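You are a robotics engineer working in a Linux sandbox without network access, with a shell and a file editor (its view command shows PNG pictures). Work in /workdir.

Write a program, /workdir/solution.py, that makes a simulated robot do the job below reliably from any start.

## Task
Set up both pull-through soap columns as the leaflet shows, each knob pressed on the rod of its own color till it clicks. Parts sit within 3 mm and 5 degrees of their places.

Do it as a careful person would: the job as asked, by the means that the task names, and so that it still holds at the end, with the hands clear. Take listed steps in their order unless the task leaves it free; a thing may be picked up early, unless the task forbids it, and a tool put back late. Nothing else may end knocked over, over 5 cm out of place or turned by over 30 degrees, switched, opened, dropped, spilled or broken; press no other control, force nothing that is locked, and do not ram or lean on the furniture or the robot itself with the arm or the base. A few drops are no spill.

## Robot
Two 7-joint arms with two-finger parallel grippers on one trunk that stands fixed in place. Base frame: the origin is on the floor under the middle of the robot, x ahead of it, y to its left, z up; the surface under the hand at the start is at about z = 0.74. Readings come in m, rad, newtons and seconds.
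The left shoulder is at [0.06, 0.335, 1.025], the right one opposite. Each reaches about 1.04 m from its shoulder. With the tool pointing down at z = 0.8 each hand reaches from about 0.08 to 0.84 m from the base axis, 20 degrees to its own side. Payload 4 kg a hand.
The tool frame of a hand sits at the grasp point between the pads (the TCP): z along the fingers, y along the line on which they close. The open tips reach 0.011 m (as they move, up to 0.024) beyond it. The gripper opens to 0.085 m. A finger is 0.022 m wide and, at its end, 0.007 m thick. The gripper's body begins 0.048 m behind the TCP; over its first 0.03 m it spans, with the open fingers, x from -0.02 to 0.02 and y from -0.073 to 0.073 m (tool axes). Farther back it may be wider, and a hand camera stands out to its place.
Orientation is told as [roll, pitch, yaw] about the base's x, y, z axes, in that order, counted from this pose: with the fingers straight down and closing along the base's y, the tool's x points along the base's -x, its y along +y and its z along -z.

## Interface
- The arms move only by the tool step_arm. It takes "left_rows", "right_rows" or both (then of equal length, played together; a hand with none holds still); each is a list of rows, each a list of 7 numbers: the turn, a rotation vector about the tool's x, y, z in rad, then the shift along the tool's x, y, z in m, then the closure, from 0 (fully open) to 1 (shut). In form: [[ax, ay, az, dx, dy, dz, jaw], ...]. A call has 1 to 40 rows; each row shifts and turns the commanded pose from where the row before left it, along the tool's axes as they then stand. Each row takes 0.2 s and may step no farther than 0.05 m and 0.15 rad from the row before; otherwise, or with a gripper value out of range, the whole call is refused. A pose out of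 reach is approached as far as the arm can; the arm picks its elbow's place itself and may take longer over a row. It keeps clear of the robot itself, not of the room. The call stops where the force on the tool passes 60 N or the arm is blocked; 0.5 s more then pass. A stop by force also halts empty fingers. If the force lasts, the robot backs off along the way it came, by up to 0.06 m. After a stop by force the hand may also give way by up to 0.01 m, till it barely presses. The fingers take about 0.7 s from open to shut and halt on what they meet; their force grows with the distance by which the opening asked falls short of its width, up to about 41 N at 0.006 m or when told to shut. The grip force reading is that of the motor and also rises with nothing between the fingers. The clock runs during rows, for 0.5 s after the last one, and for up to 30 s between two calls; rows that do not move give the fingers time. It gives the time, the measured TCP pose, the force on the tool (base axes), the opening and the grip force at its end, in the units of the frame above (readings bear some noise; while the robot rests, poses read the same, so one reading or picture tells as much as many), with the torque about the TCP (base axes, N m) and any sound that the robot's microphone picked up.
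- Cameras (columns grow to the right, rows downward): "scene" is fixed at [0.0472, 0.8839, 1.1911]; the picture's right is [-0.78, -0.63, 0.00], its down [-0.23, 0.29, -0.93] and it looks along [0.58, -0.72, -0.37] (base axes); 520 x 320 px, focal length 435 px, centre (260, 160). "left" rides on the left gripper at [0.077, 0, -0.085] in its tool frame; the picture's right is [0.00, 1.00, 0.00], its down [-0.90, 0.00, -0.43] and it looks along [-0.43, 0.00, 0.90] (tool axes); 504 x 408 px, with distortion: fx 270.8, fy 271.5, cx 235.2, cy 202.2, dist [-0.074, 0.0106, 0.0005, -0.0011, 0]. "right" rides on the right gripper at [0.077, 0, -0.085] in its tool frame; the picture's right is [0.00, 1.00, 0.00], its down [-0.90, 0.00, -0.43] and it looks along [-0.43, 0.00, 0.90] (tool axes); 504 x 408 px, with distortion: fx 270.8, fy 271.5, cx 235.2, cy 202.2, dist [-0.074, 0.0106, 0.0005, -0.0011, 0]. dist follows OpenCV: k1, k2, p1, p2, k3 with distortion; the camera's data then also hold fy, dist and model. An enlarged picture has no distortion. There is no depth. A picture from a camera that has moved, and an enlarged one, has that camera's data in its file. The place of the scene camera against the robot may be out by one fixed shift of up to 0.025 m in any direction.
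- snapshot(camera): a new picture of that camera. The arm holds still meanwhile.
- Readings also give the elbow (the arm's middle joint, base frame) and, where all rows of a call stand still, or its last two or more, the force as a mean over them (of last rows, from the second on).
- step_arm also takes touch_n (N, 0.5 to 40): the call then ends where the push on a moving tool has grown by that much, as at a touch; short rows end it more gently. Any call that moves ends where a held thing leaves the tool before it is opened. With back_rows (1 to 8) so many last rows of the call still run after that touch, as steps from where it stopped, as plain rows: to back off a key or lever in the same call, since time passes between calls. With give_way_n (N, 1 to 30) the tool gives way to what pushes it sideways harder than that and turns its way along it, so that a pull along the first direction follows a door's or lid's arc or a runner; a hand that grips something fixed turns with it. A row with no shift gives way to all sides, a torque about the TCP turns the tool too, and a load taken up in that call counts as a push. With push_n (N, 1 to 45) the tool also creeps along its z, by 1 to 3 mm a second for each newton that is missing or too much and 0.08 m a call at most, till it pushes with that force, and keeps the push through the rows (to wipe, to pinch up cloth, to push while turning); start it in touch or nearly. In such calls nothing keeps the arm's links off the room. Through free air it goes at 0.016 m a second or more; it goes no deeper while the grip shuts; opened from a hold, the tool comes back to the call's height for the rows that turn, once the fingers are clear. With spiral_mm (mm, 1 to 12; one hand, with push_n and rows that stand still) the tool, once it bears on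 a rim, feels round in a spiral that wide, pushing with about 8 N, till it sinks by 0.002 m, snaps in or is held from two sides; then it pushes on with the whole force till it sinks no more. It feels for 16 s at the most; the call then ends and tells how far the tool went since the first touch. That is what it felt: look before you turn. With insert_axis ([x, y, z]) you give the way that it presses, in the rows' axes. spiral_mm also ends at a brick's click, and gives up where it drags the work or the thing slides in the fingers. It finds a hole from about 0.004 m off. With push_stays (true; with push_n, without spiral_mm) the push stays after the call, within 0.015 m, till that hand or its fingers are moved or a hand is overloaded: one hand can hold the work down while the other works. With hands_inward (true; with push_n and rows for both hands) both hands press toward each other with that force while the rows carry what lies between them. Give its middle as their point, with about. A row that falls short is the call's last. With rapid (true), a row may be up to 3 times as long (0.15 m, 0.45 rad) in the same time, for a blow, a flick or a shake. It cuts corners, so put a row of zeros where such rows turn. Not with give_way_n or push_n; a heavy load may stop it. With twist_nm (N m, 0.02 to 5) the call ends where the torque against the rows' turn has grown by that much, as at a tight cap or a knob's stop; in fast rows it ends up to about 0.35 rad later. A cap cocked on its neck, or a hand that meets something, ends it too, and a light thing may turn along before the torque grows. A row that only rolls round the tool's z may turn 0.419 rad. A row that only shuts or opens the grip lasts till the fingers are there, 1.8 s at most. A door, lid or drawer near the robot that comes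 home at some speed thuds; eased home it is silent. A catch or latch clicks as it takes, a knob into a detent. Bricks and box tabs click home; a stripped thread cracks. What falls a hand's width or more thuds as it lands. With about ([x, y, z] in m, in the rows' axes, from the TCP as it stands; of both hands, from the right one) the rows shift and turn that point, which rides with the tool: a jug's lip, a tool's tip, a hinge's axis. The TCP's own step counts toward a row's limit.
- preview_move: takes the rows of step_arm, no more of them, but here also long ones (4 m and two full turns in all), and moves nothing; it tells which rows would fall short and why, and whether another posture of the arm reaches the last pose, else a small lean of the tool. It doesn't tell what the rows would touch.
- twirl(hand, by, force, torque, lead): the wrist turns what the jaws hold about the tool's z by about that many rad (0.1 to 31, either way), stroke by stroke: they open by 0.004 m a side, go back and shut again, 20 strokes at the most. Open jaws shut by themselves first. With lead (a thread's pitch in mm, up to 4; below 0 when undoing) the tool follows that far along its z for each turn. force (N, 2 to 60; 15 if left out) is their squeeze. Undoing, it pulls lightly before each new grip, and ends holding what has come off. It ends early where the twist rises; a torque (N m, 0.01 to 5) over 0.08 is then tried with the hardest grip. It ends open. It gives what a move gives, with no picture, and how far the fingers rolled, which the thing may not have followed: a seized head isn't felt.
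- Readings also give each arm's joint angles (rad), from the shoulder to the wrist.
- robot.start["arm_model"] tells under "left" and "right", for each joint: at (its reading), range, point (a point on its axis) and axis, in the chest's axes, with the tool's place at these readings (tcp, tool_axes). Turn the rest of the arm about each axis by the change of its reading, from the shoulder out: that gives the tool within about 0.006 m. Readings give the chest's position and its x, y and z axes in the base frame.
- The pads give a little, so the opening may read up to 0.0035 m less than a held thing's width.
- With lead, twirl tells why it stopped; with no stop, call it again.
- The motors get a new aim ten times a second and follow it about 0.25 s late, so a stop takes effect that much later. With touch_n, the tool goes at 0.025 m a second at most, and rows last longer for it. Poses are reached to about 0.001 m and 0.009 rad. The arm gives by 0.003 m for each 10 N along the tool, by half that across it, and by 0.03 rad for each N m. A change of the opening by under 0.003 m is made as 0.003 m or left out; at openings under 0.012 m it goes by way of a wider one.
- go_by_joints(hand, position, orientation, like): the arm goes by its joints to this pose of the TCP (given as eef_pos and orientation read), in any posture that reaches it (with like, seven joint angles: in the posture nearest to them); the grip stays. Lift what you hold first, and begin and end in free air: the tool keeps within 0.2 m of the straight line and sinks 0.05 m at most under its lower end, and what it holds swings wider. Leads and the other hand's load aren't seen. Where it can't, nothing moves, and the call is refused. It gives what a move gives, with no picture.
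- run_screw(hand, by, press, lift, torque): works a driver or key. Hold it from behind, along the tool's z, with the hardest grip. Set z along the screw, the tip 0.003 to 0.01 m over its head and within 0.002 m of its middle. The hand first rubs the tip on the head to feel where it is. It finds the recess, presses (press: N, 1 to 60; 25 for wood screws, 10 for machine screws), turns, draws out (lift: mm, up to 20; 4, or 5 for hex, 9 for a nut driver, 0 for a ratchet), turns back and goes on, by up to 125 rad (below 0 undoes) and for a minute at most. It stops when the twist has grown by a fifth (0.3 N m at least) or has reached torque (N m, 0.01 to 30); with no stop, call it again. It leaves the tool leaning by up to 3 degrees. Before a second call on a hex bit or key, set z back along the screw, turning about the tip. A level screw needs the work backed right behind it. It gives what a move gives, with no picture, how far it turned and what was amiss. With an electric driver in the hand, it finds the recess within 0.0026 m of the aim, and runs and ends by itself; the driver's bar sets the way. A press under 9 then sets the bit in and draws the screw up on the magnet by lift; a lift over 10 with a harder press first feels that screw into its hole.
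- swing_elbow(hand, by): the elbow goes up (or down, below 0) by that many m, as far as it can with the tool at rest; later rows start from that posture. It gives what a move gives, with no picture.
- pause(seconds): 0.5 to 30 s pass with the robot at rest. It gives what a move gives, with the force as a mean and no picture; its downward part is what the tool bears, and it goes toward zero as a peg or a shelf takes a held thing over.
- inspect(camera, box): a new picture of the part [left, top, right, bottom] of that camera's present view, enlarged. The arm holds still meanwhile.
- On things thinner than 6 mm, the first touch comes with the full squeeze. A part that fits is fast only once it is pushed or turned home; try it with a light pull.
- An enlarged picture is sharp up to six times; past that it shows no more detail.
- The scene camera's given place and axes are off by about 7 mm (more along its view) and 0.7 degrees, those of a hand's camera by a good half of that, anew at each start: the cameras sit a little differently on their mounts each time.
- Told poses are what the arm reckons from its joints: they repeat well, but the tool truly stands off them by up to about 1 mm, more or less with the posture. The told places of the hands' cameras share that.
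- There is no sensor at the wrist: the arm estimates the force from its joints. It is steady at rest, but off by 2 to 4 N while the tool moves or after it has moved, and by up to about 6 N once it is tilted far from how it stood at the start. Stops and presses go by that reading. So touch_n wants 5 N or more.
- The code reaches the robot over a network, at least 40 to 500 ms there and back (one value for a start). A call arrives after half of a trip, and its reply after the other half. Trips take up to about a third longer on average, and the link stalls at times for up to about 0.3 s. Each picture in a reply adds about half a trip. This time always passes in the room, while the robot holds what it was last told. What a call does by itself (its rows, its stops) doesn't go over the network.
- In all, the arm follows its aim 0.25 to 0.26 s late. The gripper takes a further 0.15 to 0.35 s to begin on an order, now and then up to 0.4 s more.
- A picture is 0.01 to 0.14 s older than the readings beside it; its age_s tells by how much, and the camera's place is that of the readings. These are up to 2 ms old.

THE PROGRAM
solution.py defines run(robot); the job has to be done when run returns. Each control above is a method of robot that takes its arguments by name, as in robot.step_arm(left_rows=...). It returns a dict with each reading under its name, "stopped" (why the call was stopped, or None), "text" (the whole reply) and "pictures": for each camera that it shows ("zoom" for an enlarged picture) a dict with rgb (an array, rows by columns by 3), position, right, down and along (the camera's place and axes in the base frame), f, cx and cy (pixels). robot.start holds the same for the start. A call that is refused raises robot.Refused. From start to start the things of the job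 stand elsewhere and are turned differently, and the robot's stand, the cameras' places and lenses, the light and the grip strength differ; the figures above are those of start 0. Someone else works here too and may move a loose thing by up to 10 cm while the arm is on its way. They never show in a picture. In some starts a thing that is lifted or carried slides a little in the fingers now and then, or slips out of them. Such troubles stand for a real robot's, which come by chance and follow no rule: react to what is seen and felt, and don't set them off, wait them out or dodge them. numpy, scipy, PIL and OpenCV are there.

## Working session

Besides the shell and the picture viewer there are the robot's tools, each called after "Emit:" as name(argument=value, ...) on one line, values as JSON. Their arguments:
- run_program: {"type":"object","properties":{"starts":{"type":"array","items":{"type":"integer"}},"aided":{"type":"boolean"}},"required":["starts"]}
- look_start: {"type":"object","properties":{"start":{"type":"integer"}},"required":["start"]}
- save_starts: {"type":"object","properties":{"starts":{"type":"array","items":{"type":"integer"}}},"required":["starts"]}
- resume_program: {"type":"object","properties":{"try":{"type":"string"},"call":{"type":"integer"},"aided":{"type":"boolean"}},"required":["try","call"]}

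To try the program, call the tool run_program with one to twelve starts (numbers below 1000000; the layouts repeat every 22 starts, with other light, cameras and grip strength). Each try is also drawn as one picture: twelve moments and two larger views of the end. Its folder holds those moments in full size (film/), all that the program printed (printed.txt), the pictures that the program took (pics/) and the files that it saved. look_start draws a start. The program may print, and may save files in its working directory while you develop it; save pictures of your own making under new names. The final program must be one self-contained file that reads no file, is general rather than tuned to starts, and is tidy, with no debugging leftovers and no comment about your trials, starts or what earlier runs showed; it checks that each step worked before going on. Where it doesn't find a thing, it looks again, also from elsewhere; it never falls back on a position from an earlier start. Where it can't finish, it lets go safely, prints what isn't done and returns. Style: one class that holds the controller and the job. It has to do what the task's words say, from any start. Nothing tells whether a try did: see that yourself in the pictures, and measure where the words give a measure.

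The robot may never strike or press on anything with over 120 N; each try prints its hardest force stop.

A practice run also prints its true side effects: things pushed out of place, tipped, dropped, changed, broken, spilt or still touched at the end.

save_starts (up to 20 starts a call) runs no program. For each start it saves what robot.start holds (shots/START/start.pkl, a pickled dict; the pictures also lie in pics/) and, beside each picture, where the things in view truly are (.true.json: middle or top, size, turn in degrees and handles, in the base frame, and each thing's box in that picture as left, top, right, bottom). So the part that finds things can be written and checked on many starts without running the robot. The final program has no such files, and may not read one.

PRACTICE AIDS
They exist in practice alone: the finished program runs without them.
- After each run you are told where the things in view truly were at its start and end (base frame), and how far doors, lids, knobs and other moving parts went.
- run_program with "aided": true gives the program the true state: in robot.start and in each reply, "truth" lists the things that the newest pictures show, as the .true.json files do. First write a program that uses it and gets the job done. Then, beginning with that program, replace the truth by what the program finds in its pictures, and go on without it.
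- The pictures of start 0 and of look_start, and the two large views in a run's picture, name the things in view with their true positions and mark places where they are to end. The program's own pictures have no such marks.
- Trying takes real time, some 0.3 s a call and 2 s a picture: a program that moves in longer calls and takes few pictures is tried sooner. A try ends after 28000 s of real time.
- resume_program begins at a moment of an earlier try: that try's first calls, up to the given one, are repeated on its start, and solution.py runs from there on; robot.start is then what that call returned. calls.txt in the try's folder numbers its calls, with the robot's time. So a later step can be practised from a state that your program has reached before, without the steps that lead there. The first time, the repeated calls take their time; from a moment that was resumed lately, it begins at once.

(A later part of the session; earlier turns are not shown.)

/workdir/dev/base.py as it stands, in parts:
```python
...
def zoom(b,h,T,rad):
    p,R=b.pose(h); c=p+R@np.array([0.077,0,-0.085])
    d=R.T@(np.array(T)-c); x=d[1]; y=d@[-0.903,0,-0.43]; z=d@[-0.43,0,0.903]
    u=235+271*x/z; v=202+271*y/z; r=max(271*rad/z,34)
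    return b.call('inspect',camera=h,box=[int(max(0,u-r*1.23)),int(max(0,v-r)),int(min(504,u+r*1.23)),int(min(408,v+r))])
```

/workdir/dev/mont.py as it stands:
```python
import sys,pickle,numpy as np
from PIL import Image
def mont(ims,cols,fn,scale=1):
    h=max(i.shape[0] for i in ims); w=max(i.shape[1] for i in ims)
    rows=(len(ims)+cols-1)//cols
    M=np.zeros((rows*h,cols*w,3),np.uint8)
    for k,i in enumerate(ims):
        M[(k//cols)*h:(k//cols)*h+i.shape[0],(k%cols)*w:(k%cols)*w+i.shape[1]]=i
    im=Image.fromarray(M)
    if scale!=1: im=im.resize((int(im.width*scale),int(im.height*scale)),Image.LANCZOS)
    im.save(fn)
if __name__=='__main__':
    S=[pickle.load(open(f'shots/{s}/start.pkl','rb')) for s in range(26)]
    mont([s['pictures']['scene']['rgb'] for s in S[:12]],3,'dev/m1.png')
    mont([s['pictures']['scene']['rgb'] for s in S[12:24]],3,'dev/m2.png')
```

Emit:
run_program(starts=[11,12,13,14,15,16,17,18,19,20,21], aided=true)

```text
start 11: the program crashed; ended at 12 s after 18 calls; force stops 0; side effects: none; picture: runs/009_start11/film.png
truly, at the start (base frame, m): column stand middle [0.578, -0.062, 0.777], turned -27.0 degrees; double ring yoke middle [0.692, 0.21, 0.75], turned -100.0 degrees; end cup middle [0.388, 0.273, 0.755], turned -177.0 degrees; column tube middle [0.596, 0.365, 0.791], turned 15.0 degrees; pink disc rod middle [0.593, 0.208, 0.809], turned -65.0 degrees; spoked rod guide middle [0.473, 0.293, 0.753], turned 167.0 degrees; end cup middle [0.697, -0.341, 0.756], turned 123.0 degrees; column tube middle [0.575, -0.44, 0.789], turned -123.0 degrees; teal disc rod middle [0.432, -0.293, 0.809], turned 123.0 degrees; spoked rod guide middle [0.407, -0.375, 0.753], turned -114.0 degrees; pink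 knob middle [0.615, -0.265, 0.757], turned 66.0 degrees; teal knob middle [0.621, -0.34, 0.757], turned 76.0 degrees; left column parts board middle [0.557, 0.301, 0.746], turned -100.0 degrees; right column parts board middle [0.556, -0.316, 0.746], turned -92.0 degrees
truly, at the end (base frame, m): column stand middle [0.578, -0.062, 0.777], turned -27.0 degrees; double ring yoke middle [0.692, 0.21, 0.75], turned -100.0 degrees; end cup middle [0.388, 0.273, 0.755], turned -177.0 degrees; column tube middle [0.596, 0.365, 0.791], turned 15.0 degrees; pink disc rod middle [0.593, 0.208, 0.809], turned -65.0 degrees; spoked rod guide middle [0.473, 0.293, 0.753], turned 167.0 degrees; end cup middle [0.697, -0.341, 0.756], turned 123.0 degrees; column tube middle [0.575, -0.44, 0.789], turned -123.0 degrees; teal disc rod middle [0.432, -0.293, 0.809], turned 123.0 degrees; spoked rod guide middle [0.407, -0.375, 0.753], turned -114.0 degrees; pink knob middle [0.615, -0.265, 0.757], turned 66.0 degrees; teal knob middle [0.621, -0.34, 0.757], turned 76.0 degrees; right column parts board middle [0.556, -0.316, 0.746], turned -92.0 degrees; column mould leaflet middle [0.922, -0.071, 0.873], turned -107.0 degrees; left column parts board middle [0.557, 0.301, 0.746], turned -100.0 degrees
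Traceback (most recent call last):
  File "solution.py", line 40, in run
    mv(**{h:[*p,yaw,*tilt]}); call('inspect','calib',camera=h,box=[85,80,385,323])
    ~~^^^^^^^^^^^^^^^^^^^^^^
  File "solution.py", line 19, in mv
    for h in goal: out.append((h,np.round((last[h+'_eef_pos']-cur[h][:3])*1000,1),last[h+'_joint angles'],r['stopped'],last['clock']))
                   ^^^^^^^^^^
AttributeError: 'float' object has no attribute 'append'

start 12: the program crashed; ended at 11 s after 18 calls; force stops 0; side effects: none; picture: runs/009_start12/film.png
truly, at the start (base frame, m): column stand middle [0.511, 0.105, 0.777], turned 106.0 degrees; double ring yoke middle [0.579, 0.501, 0.75], turned 82.0 degrees; end cup middle [0.323, 0.324, 0.756], turned 23.0 degrees; column tube middle [0.381, 0.51, 0.79], turned -24.0 degrees; pink disc rod middle [0.401, 0.377, 0.809], turned 147.0 degrees; spoked rod guide middle [0.306, 0.447, 0.753], turned -175.0 degrees; end cup middle [0.31, -0.052, 0.756], turned -120.0 degrees; column tube middle [0.478, -0.282, 0.791], turned -154.0 degrees; teal disc rod middle [0.486, -0.136, 0.809], turned 138.0 degrees; spoked rod guide middle [0.351, -0.228, 0.753], turned -5.0 degrees; pink knob middle [0.454, -0.051, 0.755], turned 17.0 degrees; teal knob middle [0.593, -0.172, 0.755], turned -63.0 degrees; right column parts board middle [0.43, -0.168, 0.746], turned -95.0 degrees; left column parts board middle [0.466, 0.401, 0.746], turned -82.0 degrees; column mould leaflet middle [0.83, 0.085, 0.873], turned -84.0 degrees
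truly, at the end (base frame, m): column stand middle [0.511, 0.105, 0.777], turned 106.0 degrees; double ring yoke middle [0.579, 0.501, 0.75], turned 82.0 degrees; end cup middle [0.323, 0.324, 0.756], turned 23.0 degrees; column tube middle [0.381, 0.51, 0.79], turned -24.0 degrees; pink disc rod middle [0.401, 0.377, 0.809], turned 147.0 degrees; spoked rod guide middle [0.306, 0.447, 0.753], turned -175.0 degrees; end cup middle [0.31, -0.052, 0.756], turned -120.0 degrees; column tube middle [0.478, -0.282, 0.791], turned -154.0 degrees; teal disc rod middle [0.486, -0.136, 0.809], turned 138.0 degrees; spoked rod guide middle [0.351, -0.228, 0.753], turned -5.0 degrees; pink knob middle [0.454, -0.051, 0.755], turned 17.0 degrees; teal knob middle [0.593, -0.172, 0.755], turned -63.0 degrees; right column parts board middle [0.43, -0.168, 0.746], turned -95.0 degrees; left column parts board middle [0.466, 0.401, 0.746], turned -82.0 degrees; column mould leaflet middle [0.83, 0.085, 0.873], turned -84.0 degrees; thumb nut middle [0.518, -0.718, 0.746], turned -90.0 degrees
Traceback (most recent call last):
  File "solution.py", line 40, in run
    mv(**{h:[*p,yaw,*tilt]}); call('inspect','calib',camera=h,box=[85,80,385,323])
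    ~~^^^^^^^^^^^^^^^^^^^^^^
  File "solution.py", line 19, in mv
    for h in goal: out.append((h,np.round((last[h+'_eef_pos']-cur[h][:3])*1000,1),last[h+'_joint angles'],r['stopped'],last['clock']))
                   ^^^^^^^^^^
AttributeError: 'float' object has no attribute 'append'

start 13: the program crashed; ended at 10 s after 18 calls; force stops 0; side effects: none; picture: runs/009_start13/film.png
truly, at the start (base frame, m): column stand middle [0.583, -0.012, 0.777], turned 75.0 degrees; double ring yoke middle [0.639, 0.373, 0.75], turned -168.0 degrees; end cup middle [0.421, 0.283, 0.756], turned -13.0 degrees; column tube middle [0.465, 0.42, 0.791], turned -88.0 degrees; pink disc rod middle [0.496, 0.292, 0.809], turned -83.0 degrees; spoked rod guide middle [0.384, 0.379, 0.753], turned -83.0 degrees; end cup middle [0.34, -0.259, 0.756], turned -51.0 degrees; column tube middle [0.565, -0.387, 0.791], turned 59.0 degrees; teal disc rod middle [0.605, -0.183, 0.809], turned 87.0 degrees; spoked rod guide middle [0.337, -0.348, 0.753], turned -165.0 degrees; pink knob middle [0.645, -0.381, 0.757], turned -8.0 degrees; teal knob middle [0.561, -0.279, 0.757], turned 137.0 degrees; right column parts board middle [0.494, -0.284, 0.746], turned -88.0 degrees; left column parts board middle [0.489, 0.342, 0.746], turned -83.0 degrees
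truly, at the end (base frame, m): column stand middle [0.583, -0.012, 0.777], turned 75.0 degrees; double ring yoke middle [0.639, 0.373, 0.75], turned -168.0 degrees; end cup middle [0.421, 0.283, 0.756], turned -13.0 degrees; column tube middle [0.465, 0.42, 0.791], turned -88.0 degrees; pink disc rod middle [0.496, 0.292, 0.809], turned -83.0 degrees; spoked rod guide middle [0.384, 0.379, 0.753], turned -83.0 degrees; end cup middle [0.34, -0.259, 0.756], turned -51.0 degrees; column tube middle [0.565, -0.387, 0.791], turned 59.0 degrees; teal disc rod middle [0.605, -0.183, 0.809], turned 87.0 degrees; spoked rod guide middle [0.337, -0.348, 0.753], turned -165.0 degrees; pink knob middle [0.645, -0.381, 0.757], turned -8.0 degrees; teal knob middle [0.561, -0.279, 0.757], turned 137.0 degrees; right column parts board middle [0.494, -0.284, 0.746], turned -88.0 degrees; column mould leaflet middle [0.92, -0.083, 0.873], turned -93.0 degrees; left column parts board middle [0.489, 0.342, 0.746], turned -83.0 degrees
Traceback (most recent call last):
  File "solution.py", line 40, in run
    mv(**{h:[*p,yaw,*tilt]}); call('inspect','calib',camera=h,box=[85,80,385,323])
    ~~^^^^^^^^^^^^^^^^^^^^^^
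  File "solution.py", line 19, in mv
    for h in goal: out.append((h,np.round((last[h+'_eef_pos']-cur[h][:3])*1000,1),last[h+'_joint angles'],r['stopped'],last['clock']))
                   ^^^^^^^^^^
AttributeError: 'float' object has no attribute 'append'

start 14: the program crashed; ended at 10 s after 18 calls; force stops 0; side effects: none; picture: runs/009_start14/film.png
truly, at the start (base frame, m): column stand middle [0.562, -0.011, 0.777], turned 115.0 degrees; double ring yoke middle [0.647, 0.291, 0.75], turned -94.0 degrees; end cup middle [0.337, 0.37, 0.754], turned -11.0 degrees; column tube middle [0.515, 0.365, 0.791], turned 178.0 degrees; pink disc rod middle [0.482, 0.206, 0.809], turned 59.0 degrees; spoked rod guide middle [0.434, 0.346, 0.753], turned 30.0 degrees; end cup middle [0.362, -0.233, 0.756], turned 25.0 degrees; column tube middle [0.484, -0.392, 0.791], turned 174.0 degrees; teal disc rod middle [0.566, -0.302, 0.809], turned -85.0 degrees; spoked rod guide middle [0.36, -0.364, 0.753], turned 162.0 degrees; pink knob middle [0.649, -0.378, 0.757], turned -149.0 degrees; teal knob middle [0.568, -0.356, 0.757], turned 98.0 degrees; right column parts board middle [0.489, -0.3, 0.746], turned -85.0 degrees; left column parts board middle [0.512, 0.302, 0.746], turned -83.0 degrees
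truly, at the end (base frame, m): column stand middle [0.562, -0.011, 0.777], turned 115.0 degrees; double ring yoke middle [0.647, 0.291, 0.75], turned -94.0 degrees; end cup middle [0.337, 0.37, 0.754], turned -11.0 degrees; column tube middle [0.515, 0.365, 0.791], turned 178.0 degrees; pink disc rod middle [0.482, 0.206, 0.809], turned 59.0 degrees; spoked rod guide middle [0.434, 0.346, 0.753], turned 30.0 degrees; end cup middle [0.362, -0.233, 0.756], turned 25.0 degrees; column tube middle [0.484, -0.392, 0.791], turned 174.0 degrees; teal disc rod middle [0.566, -0.302, 0.809], turned -85.0 degrees; spoked rod guide middle [0.36, -0.364, 0.753], turned 162.0 degrees; pink knob middle [0.649, -0.378, 0.757], turned -149.0 degrees; teal knob middle [0.568, -0.356, 0.757], turned 98.0 degrees; column mould leaflet middle [0.819, -0.098, 0.873], turned -84.0 degrees; right column parts board middle [0.489, -0.3, 0.746], turned -85.0 degrees; left column parts board middle [0.512, 0.302, 0.746], turned -83.0 degrees
Traceback (most recent call last):
  File "solution.py", line 40, in run
    mv(**{h:[*p,yaw,*tilt]}); call('inspect','calib',camera=h,box=[85,80,385,323])
    ~~^^^^^^^^^^^^^^^^^^^^^^
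  File "solution.py", line 19, in mv
    for h in goal: out.append((h,np.round((last[h+'_eef_pos']-cur[h][:3])*1000,1),last[h+'_joint angles'],r['stopped'],last['clock']))
                   ^^^^^^^^^^
AttributeError: 'float' object has no attribute 'append'

start 15: the program crashed; ended at 10 s after 17 calls; force stops 0; side effects: none; picture: runs/009_start15/film.png
truly, at the start (base frame, m): column stand middle [0.584, 0.021, 0.777], turned -164.0 degrees; double ring yoke middle [0.716, 0.34, 0.75], turned 6.0 degrees; end cup middle [0.415, 0.292, 0.756], turned 3.0 degrees; column tube middle [0.554, 0.422, 0.79], turned 97.0 degrees; pink disc rod middle [0.62, 0.195, 0.809], turned 71.0 degrees; spoked rod guide middle [0.399, 0.392, 0.753], turned 40.0 degrees; end cup middle [0.447, -0.155, 0.756], turned -129.0 degrees; column tube middle [0.669, -0.189, 0.791], turned -124.0 degrees; teal disc rod middle [0.576, -0.252, 0.809], turned -88.0 degrees; spoked rod guide middle [0.413, -0.258, 0.753], turned 41.0 degrees; pink knob middle [0.687, -0.386, 0.752], turned -22.0 degrees; teal knob middle [0.632, -0.284, 0.757], turned -180.0 degrees; right column parts board middle [0.568, -0.229, 0.746], turned -101.0 degrees; left column parts board middle [0.552, 0.301, 0.746], turned -88.0 degrees
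truly, at the end (base frame, m): column stand middle [0.584, 0.021, 0.777], turned -164.0 degrees; double ring yoke middle [0.716, 0.34, 0.75], turned 6.0 degrees; end cup middle [0.415, 0.292, 0.756], turned 3.0 degrees; column tube middle [0.554, 0.422, 0.79], turned 97.0 degrees; pink disc rod middle [0.62, 0.195, 0.809], turned 71.0 degrees; spoked rod guide middle [0.399, 0.392, 0.753], turned 40.0 degrees; end cup middle [0.447, -0.155, 0.756], turned -129.0 degrees; column tube middle [0.669, -0.189, 0.791], turned -124.0 degrees; teal disc rod middle [0.576, -0.252, 0.809], turned -88.0 degrees; spoked rod guide middle [0.413, -0.258, 0.753], turned 41.0 degrees; pink knob middle [0.687, -0.386, 0.752], turned -22.0 degrees; teal knob middle [0.632, -0.284, 0.757], turned -180.0 degrees; right column parts board middle [0.568, -0.229, 0.746], turned -101.0 degrees; left column parts board middle [0.552, 0.301, 0.746], turned -88.0 degrees; column mould leaflet middle [0.958, -0.005, 0.873], turned -106.0 degrees
Traceback (most recent call last):
  File "solution.py", line 40, in run
    mv(**{h:[*p,yaw,*tilt]}); call('inspect','calib',camera=h,box=[85,80,385,323])
    ~~^^^^^^^^^^^^^^^^^^^^^^
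  File "solution.py", line 19, in mv
    for h in goal: out.append((h,np.round((last[h+'_eef_pos']-cur[h][:3])*1000,1),last[h+'_joint angles'],r['stopped'],last['clock']))
                   ^^^^^^^^^^
AttributeError: 'float' object has no attribute 'append'

start 16: the program crashed; ended at 15 s after 18 calls; force stops 0; side effects: none; picture: runs/009_start16/film.png
truly, at the start (base frame, m): column stand middle [0.648, -0.025, 0.777], turned 154.0 degrees; double ring yoke middle [0.726, 0.207, 0.75], turned -78.0 degrees; end cup middle [0.439, 0.263, 0.756], turned 73.0 degrees; column tube middle [0.589, 0.427, 0.791], turned 70.0 degrees; pink disc rod middle [0.682, 0.396, 0.809], turned 35.0 degrees; spoked rod guide middle [0.434, 0.42, 0.753], turned 169.0 degrees; end cup middle [0.504, -0.241, 0.756], turned 88.0 degrees; column tube middle [0.68, -0.362, 0.791], turned -67.0 degrees; teal disc rod middle [0.64, -0.263, 0.809], turned -131.0 degrees; spoked rod guide middle [0.462, -0.374, 0.753], turned 41.0 degrees; pink knob middle [0.539, -0.144, 0.752], turned 156.0 degrees; teal knob middle [0.566, -0.286, 0.757], turned 162.0 degrees; right column parts board middle [0.595, -0.282, 0.746], turned -97.0 degrees; left column parts board middle [0.576, 0.324, 0.746], turned -92.0 degrees
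truly, at the end (base frame, m): column stand middle [0.648, -0.025, 0.777], turned 154.0 degrees; double ring yoke middle [0.726, 0.207, 0.75], turned -78.0 degrees; end cup middle [0.439, 0.263, 0.756], turned 73.0 degrees; column tube middle [0.589, 0.427, 0.791], turned 70.0 degrees; pink disc rod middle [0.682, 0.396, 0.809], turned 35.0 degrees; spoked rod guide middle [0.434, 0.42, 0.753], turned 169.0 degrees; end cup middle [0.504, -0.241, 0.756], turned 88.0 degrees; column tube middle [0.68, -0.362, 0.791], turned -67.0 degrees; teal disc rod middle [0.64, -0.263, 0.809], turned -131.0 degrees; spoked rod guide middle [0.462, -0.374, 0.753], turned 41.0 degrees; pink knob middle [0.539, -0.144, 0.752], turned 156.0 degrees; teal knob middle [0.566, -0.286, 0.757], turned 162.0 degrees; right column parts board middle [0.595, -0.282, 0.746], turned -97.0 degrees; column mould leaflet middle [0.945, -0.013, 0.873], turned -83.0 degrees; left column parts board middle [0.576, 0.324, 0.746], turned -92.0 degrees
Traceback (most recent call last):
  File "solution.py", line 40, in run
    mv(**{h:[*p,yaw,*tilt]}); call('inspect','calib',camera=h,box=[85,80,385,323])
    ~~^^^^^^^^^^^^^^^^^^^^^^
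  File "solution.py", line 19, in mv
    for h in goal: out.append((h,np.round((last[h+'_eef_pos']-cur[h][:3])*1000,1),last[h+'_joint angles'],r['stopped'],last['clock']))
                   ^^^^^^^^^^
AttributeError: 'float' object has no attribute 'append'

start 17: the program crashed; ended at 39 s after 19 calls; force stops 0; side effects: none; picture: runs/009_start17/film.png
truly, at the start (base frame, m): column stand middle [0.516, -0.087, 0.777], turned -14.0 degrees; double ring yoke middle [0.568, 0.264, 0.75], turned -104.0 degrees; end cup middle [0.282, 0.204, 0.754], turned -71.0 degrees; column tube middle [0.368, 0.186, 0.791], turned 60.0 degrees; pink disc rod middle [0.446, 0.121, 0.809], turned -150.0 degrees; spoked rod guide middle [0.602, 0.115, 0.751], turned -99.0 degrees; end cup middle [0.32, -0.306, 0.756], turned -122.0 degrees; column tube middle [0.554, -0.257, 0.791], turned 24.0 degrees; teal disc rod middle [0.451, -0.276, 0.809], turned -22.0 degrees; spoked rod guide middle [0.323, -0.465, 0.753], turned -127.0 degrees; pink knob middle [0.541, -0.371, 0.757], turned -46.0 degrees; teal knob middle [0.599, -0.43, 0.754], turned -86.0 degrees; right column parts board middle [0.441, -0.363, 0.746], turned -69.0 degrees; left column parts board middle [0.449, 0.223, 0.746], turned -92.0 degrees; column mould leaflet middle [0.81, -0.186, 0.873], turned -99.0 degrees
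truly, at the end (base frame, m): column stand middle [0.516, -0.087, 0.777], turned -14.0 degrees; double ring yoke middle [0.568, 0.264, 0.75], turned -104.0 degrees; end cup middle [0.282, 0.204, 0.754], turned -71.0 degrees; column tube middle [0.368, 0.186, 0.791], turned 60.0 degrees; pink disc rod middle [0.446, 0.121, 0.809], turned -150.0 degrees; spoked rod guide middle [0.602, 0.115, 0.751], turned -99.0 degrees; end cup middle [0.32, -0.306, 0.756], turned -122.0 degrees; column tube middle [0.554, -0.257, 0.791], turned 24.0 degrees; teal disc rod middle [0.451, -0.276, 0.809], turned -22.0 degrees; spoked rod guide middle [0.323, -0.465, 0.753], turned -127.0 degrees; pink knob middle [0.541, -0.371, 0.757], turned -46.0 degrees; teal knob middle [0.599, -0.43, 0.754], turned -86.0 degrees; right column parts board middle [0.441, -0.363, 0.746], turned -69.0 degrees; left column parts board middle [0.449, 0.223, 0.746], turned -92.0 degrees; column mould leaflet middle [0.81, -0.186, 0.873], turned -99.0 degrees
Traceback (most recent call last):
  File "solution.py", line 40, in run
    mv(**{h:[*p,yaw,*tilt]}); call('inspect','calib',camera=h,box=[85,80,385,323])
    ~~^^^^^^^^^^^^^^^^^^^^^^
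  File "solution.py", line 19, in mv
    for h in goal: out.append((h,np.round((last[h+'_eef_pos']-cur[h][:3])*1000,1),last[h+'_joint angles'],r['stopped'],last['clock']))
                   ^^^^^^^^^^
AttributeError: 'float' object has no attribute 'append'

start 18: the program crashed; ended at 19 s after 18 calls; force stops 0; side effects: none; picture: runs/009_start18/film.png
truly, at the start (base frame, m): column stand middle [0.577, 0.059, 0.777], turned -34.0 degrees; double ring yoke middle [0.691, 0.344, 0.75], turned 133.0 degrees; end cup middle [0.379, 0.246, 0.755], turned 72.0 degrees; column tube middle [0.53, 0.429, 0.789], turned -32.0 degrees; pink disc rod middle [0.542, 0.256, 0.809], turned -92.0 degrees; spoked rod guide middle [0.381, 0.346, 0.752], turned -170.0 degrees; end cup middle [0.388, -0.179, 0.756], turned -124.0 degrees; column tube middle [0.665, -0.382, 0.791], turned 145.0 degrees; teal disc rod middle [0.616, -0.25, 0.809], turned -101.0 degrees; spoked rod guide middle [0.401, -0.307, 0.753], turned -116.0 degrees; pink knob middle [0.694, -0.236, 0.757], turned -81.0 degrees; teal knob middle [0.577, -0.374, 0.757], turned 89.0 degrees; right column parts board middle [0.541, -0.281, 0.746], turned -93.0 degrees; left column parts board middle [0.543, 0.306, 0.746], turned -92.0 degrees
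truly, at the end (base frame, m): column stand middle [0.577, 0.059, 0.777], turned -34.0 degrees; double ring yoke middle [0.691, 0.344, 0.75], turned 133.0 degrees; end cup middle [0.379, 0.246, 0.755], turned 72.0 degrees; column tube middle [0.53, 0.429, 0.789], turned -32.0 degrees; pink disc rod middle [0.542, 0.256, 0.809], turned -92.0 degrees; spoked rod guide middle [0.381, 0.346, 0.752], turned -170.0 degrees; end cup middle [0.388, -0.179, 0.756], turned -124.0 degrees; column tube middle [0.665, -0.382, 0.791], turned 145.0 degrees; teal disc rod middle [0.616, -0.25, 0.809], turned -101.0 degrees; spoked rod guide middle [0.401, -0.307, 0.753], turned -116.0 degrees; pink knob middle [0.694, -0.236, 0.757], turned -81.0 degrees; teal knob middle [0.577, -0.374, 0.757], turned 89.0 degrees; left column parts board middle [0.543, 0.306, 0.746], turned -92.0 degrees; right column parts board middle [0.541, -0.281, 0.746], turned -93.0 degrees
Traceback (most recent call last):
  File "solution.py", line 40, in run
    mv(**{h:[*p,yaw,*tilt]}); call('inspect','calib',camera=h,box=[85,80,385,323])
    ~~^^^^^^^^^^^^^^^^^^^^^^
  File "solution.py", line 19, in mv
    for h in goal: out.append((h,np.round((last[h+'_eef_pos']-cur[h][:3])*1000,1),last[h+'_joint angles'],r['stopped'],last['clock']))
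                   ^^^^^^^^^^
AttributeError: 'float' object has no attribute 'append'

start 19: the program crashed; ended at 31 s after 19 calls; force stops 0; side effects: none; picture: runs/009_start19/film.png
truly, at the start (base frame, m): column stand middle [0.428, -0.114, 0.777], turned -10.0 degrees; double ring yoke middle [0.553, 0.318, 0.75], turned 43.0 degrees; end cup middle [0.323, 0.108, 0.755], turned 151.0 degrees; column tube middle [0.377, 0.312, 0.791], turned -97.0 degrees; pink disc rod middle [0.42, 0.188, 0.809], turned -83.0 degrees; spoked rod guide middle [0.27, 0.296, 0.753], turned 4.0 degrees; end cup middle [0.267, -0.253, 0.756], turned 109.0 degrees; column tube middle [0.379, -0.411, 0.791], turned -6.0 degrees; teal disc rod middle [0.3, -0.373, 0.809], turned 42.0 degrees; spoked rod guide middle [0.508, -0.382, 0.753], turned -118.0 degrees; pink knob middle [0.546, -0.253, 0.757], turned 154.0 degrees; teal knob middle [0.467, -0.457, 0.757], turned -21.0 degrees; right column parts board middle [0.406, -0.353, 0.746], turned -93.0 degrees; left column parts board middle [0.414, 0.238, 0.746], turned -83.0 degrees; column mould leaflet middle [0.75, -0.128, 0.873], turned -85.0 degrees
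truly, at the end (base frame, m): column stand middle [0.428, -0.114, 0.777], turned -10.0 degrees; double ring yoke middle [0.553, 0.318, 0.75], turned 43.0 degrees; end cup middle [0.323, 0.108, 0.755], turned 151.0 degrees; column tube middle [0.377, 0.312, 0.791], turned -97.0 degrees; pink disc rod middle [0.42, 0.188, 0.809], turned -83.0 degrees; spoked rod guide middle [0.27, 0.296, 0.753], turned 4.0 degrees; end cup middle [0.267, -0.253, 0.756], turned 109.0 degrees; column tube middle [0.379, -0.411, 0.791], turned -6.0 degrees; teal disc rod middle [0.3, -0.373, 0.809], turned 42.0 degrees; spoked rod guide middle [0.508, -0.382, 0.753], turned -118.0 degrees; pink knob middle [0.546, -0.253, 0.757], turned 154.0 degrees; teal knob middle [0.467, -0.457, 0.757], turned -21.0 degrees; right column parts board middle [0.406, -0.353, 0.746], turned -93.0 degrees; column mould leaflet middle [0.75, -0.128, 0.873], turned -85.0 degrees; left column parts board middle [0.414, 0.238, 0.746], turned -83.0 degrees
Traceback (most recent call last):
  File "solution.py", line 40, in run
    mv(**{h:[*p,yaw,*tilt]}); call('inspect','calib',camera=h,box=[85,80,385,323])
    ~~^^^^^^^^^^^^^^^^^^^^^^
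  File "solution.py", line 19, in mv
    for h in goal: out.append((h,np.round((last[h+'_eef_pos']-cur[h][:3])*1000,1),last[h+'_joint angles'],r['stopped'],last['clock']))
                   ^^^^^^^^^^
AttributeError: 'float' object has no attribute 'append'

start 20: the program crashed; ended at 13 s after 17 calls; force stops 0; side effects: none; picture: runs/009_start20/film.png
truly, at the start (base frame, m): column stand middle [0.48, 0.054, 0.777], turned -135.0 degrees; double ring yoke middle [0.601, 0.422, 0.75], turned 130.0 degrees; end cup middle [0.378, 0.362, 0.756], turned -105.0 degrees; column tube middle [0.375, 0.468, 0.791], turned 85.0 degrees; pink disc rod middle [0.466, 0.293, 0.809], turned -71.0 degrees; spoked rod guide middle [0.293, 0.478, 0.752], turned 154.0 degrees; end cup middle [0.324, -0.21, 0.756], turned -115.0 degrees; column tube middle [0.595, -0.284, 0.791], turned 76.0 degrees; teal disc rod middle [0.48, -0.121, 0.809], turned -43.0 degrees; spoked rod guide middle [0.327, -0.317, 0.753], turned 160.0 degrees; pink knob middle [0.484, -0.34, 0.755], turned -108.0 degrees; teal knob middle [0.285, -0.11, 0.754], turned -111.0 degrees; right column parts board middle [0.449, -0.22, 0.746], turned -92.0 degrees; left column parts board middle [0.45, 0.39, 0.746], turned -92.0 degrees
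truly, at the end (base frame, m): column stand middle [0.48, 0.054, 0.777], turned -135.0 degrees; double ring yoke middle [0.601, 0.422, 0.75], turned 130.0 degrees; end cup middle [0.378, 0.362, 0.756], turned -105.0 degrees; column tube middle [0.375, 0.468, 0.791], turned 85.0 degrees; pink disc rod middle [0.466, 0.293, 0.809], turned -71.0 degrees; spoked rod guide middle [0.293, 0.478, 0.752], turned 154.0 degrees; end cup middle [0.324, -0.21, 0.756], turned -115.0 degrees; column tube middle [0.595, -0.284, 0.791], turned 76.0 degrees; teal disc rod middle [0.48, -0.121, 0.809], turned -43.0 degrees; spoked rod guide middle [0.327, -0.317, 0.753], turned 160.0 degrees; pink knob middle [0.484, -0.34, 0.755], turned -108.0 degrees; teal knob middle [0.285, -0.11, 0.754], turned -111.0 degrees; right column parts board middle [0.449, -0.22, 0.746], turned -92.0 degrees; left column parts board middle [0.45, 0.39, 0.746], turned -92.0 degrees; column mould leaflet middle [0.831, 0.067, 0.873], turned -92.0 degrees
Traceback (most recent call last):
  File "solution.py", line 40, in run
    mv(**{h:[*p,yaw,*tilt]}); call('inspect','calib',camera=h,box=[85,80,385,323])
    ~~^^^^^^^^^^^^^^^^^^^^^^
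  File "solution.py", line 19, in mv
    for h in goal: out.append((h,np.round((last[h+'_eef_pos']-cur[h][:3])*1000,1),last[h+'_joint angles'],r['stopped'],last['clock']))
                   ^^^^^^^^^^
AttributeError: 'float' object has no attribute 'append'

start 21: the program crashed; ended at 26 s after 19 calls; force stops 0; side effects: none; picture: runs/009_start21/film.png
truly, at the start (base frame, m): column stand middle [0.483, -0.004, 0.777], turned 148.0 degrees; double ring yoke middle [0.584, 0.232, 0.75], turned -98.0 degrees; end cup middle [0.32, 0.219, 0.756], turned -33.0 degrees; column tube middle [0.489, 0.348, 0.791], turned -52.0 degrees; pink disc rod middle [0.405, 0.276, 0.809], turned -178.0 degrees; spoked rod guide middle [0.32, 0.339, 0.753], turned 41.0 degrees; end cup middle [0.553, -0.433, 0.756], turned 160.0 degrees; column tube middle [0.282, -0.274, 0.79], turned -44.0 degrees; teal disc rod middle [0.592, -0.266, 0.809], turned 111.0 degrees; spoked rod guide middle [0.326, -0.396, 0.753], turned 0.0 degrees; pink knob middle [0.504, -0.314, 0.757], turned -40.0 degrees; teal knob middle [0.53, -0.363, 0.757], turned 77.0 degrees; right column parts board middle [0.455, -0.337, 0.746], turned -83.0 degrees; left column parts board middle [0.463, 0.314, 0.746], turned -95.0 degrees
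truly, at the end (base frame, m): column stand middle [0.483, -0.004, 0.777], turned 148.0 degrees; double ring yoke middle [0.584, 0.232, 0.75], turned -98.0 degrees; end cup middle [0.32, 0.219, 0.756], turned -33.0 degrees; column tube middle [0.489, 0.348, 0.791], turned -52.0 degrees; pink disc rod middle [0.405, 0.276, 0.809], turned -178.0 degrees; spoked rod guide middle [0.32, 0.339, 0.753], turned 41.0 degrees; end cup middle [0.553, -0.433, 0.756], turned 160.0 degrees; column tube middle [0.282, -0.274, 0.79], turned -44.0 degrees; teal disc rod middle [0.592, -0.266, 0.809], turned 111.0 degrees; spoked rod guide middle [0.326, -0.396, 0.753], turned 0.0 degrees; pink knob middle [0.504, -0.314, 0.757], turned -40.0 degrees; teal knob middle [0.53, -0.363, 0.757], turned 77.0 degrees; right column parts board middle [0.455, -0.337, 0.746], turned -83.0 degrees; left column parts board middle [0.463, 0.314, 0.746], turned -95.0 degrees; column mould leaflet middle [0.798, -0.047, 0.873], turned -82.0 degrees
Traceback (most recent call last):
  File "solution.py", line 40, in run
    mv(**{h:[*p,yaw,*tilt]}); call('inspect','calib',camera=h,box=[85,80,385,323])
    ~~^^^^^^^^^^^^^^^^^^^^^^
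  File "solution.py", line 19, in mv
    for h in goal: out.append((h,np.round((last[h+'_eef_pos']-cur[h][:3])*1000,1),last[h+'_joint angles'],r['stopped'],last['clock']))
                   ^^^^^^^^^^
AttributeError: 'float' object has no attribute 'append'
```

```bash
cd /workdir
cat runs/009_start17/calls.txt | tr '\n' ';'; echo; cat runs/009_start21/calls.txt | head -4; ls runs/009_start17/pics/*.png | xargs -n1 basename | tr '\n' ' '; python3 - <<'E'
import sys,glob,json; sys.path.insert(0,'dev')
from mont import *
ims=[]
for s in (11,12,13,14,16,17,18,19,21):
    for f in sorted(glob.glob(f'runs/009_start{s}/pics/*zoom.png')):
        a=np.array(Image.open(f).convert('RGB'))
        if a.shape[0]==320: ims.append(a[:,100:420])
mont(ims[:10],5,'dev/m.png')
E
```

```text
1 2.8 s step_arm;2 20.5 s go_by_joints;3 21.0 s inspect;4 21.7 s inspect;5 22.3 s inspect;6 23.0 s inspect;7 23.8 s inspect;8 24.6 s inspect;9 25.4 s inspect;10 26.1 s inspect;11 29.1 s step_arm;12 29.5 s inspect;13 30.2 s inspect;14 30.9 s inspect;15 31.6 s inspect;16 32.3 s inspect;17 33.1 s inspect;18 35.8 s step_arm;19 38.8 s step_arm;
1 2.0 s step_arm
2 19.3 s go_by_joints
3 19.4 s inspect
4 19.4 s inspect
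000_left.png 000_right.png 000_scene.png 004_zoom.png 005_zoom.png 006_zoom.png 007_zoom.png 008_zoom.png 009_zoom.png 010_zoom.png 011_zoom.png 014_zoom.png 015_zoom.png 016_zoom.png 017_zoom.png 019_zoom.png 020_zoom.png 
```

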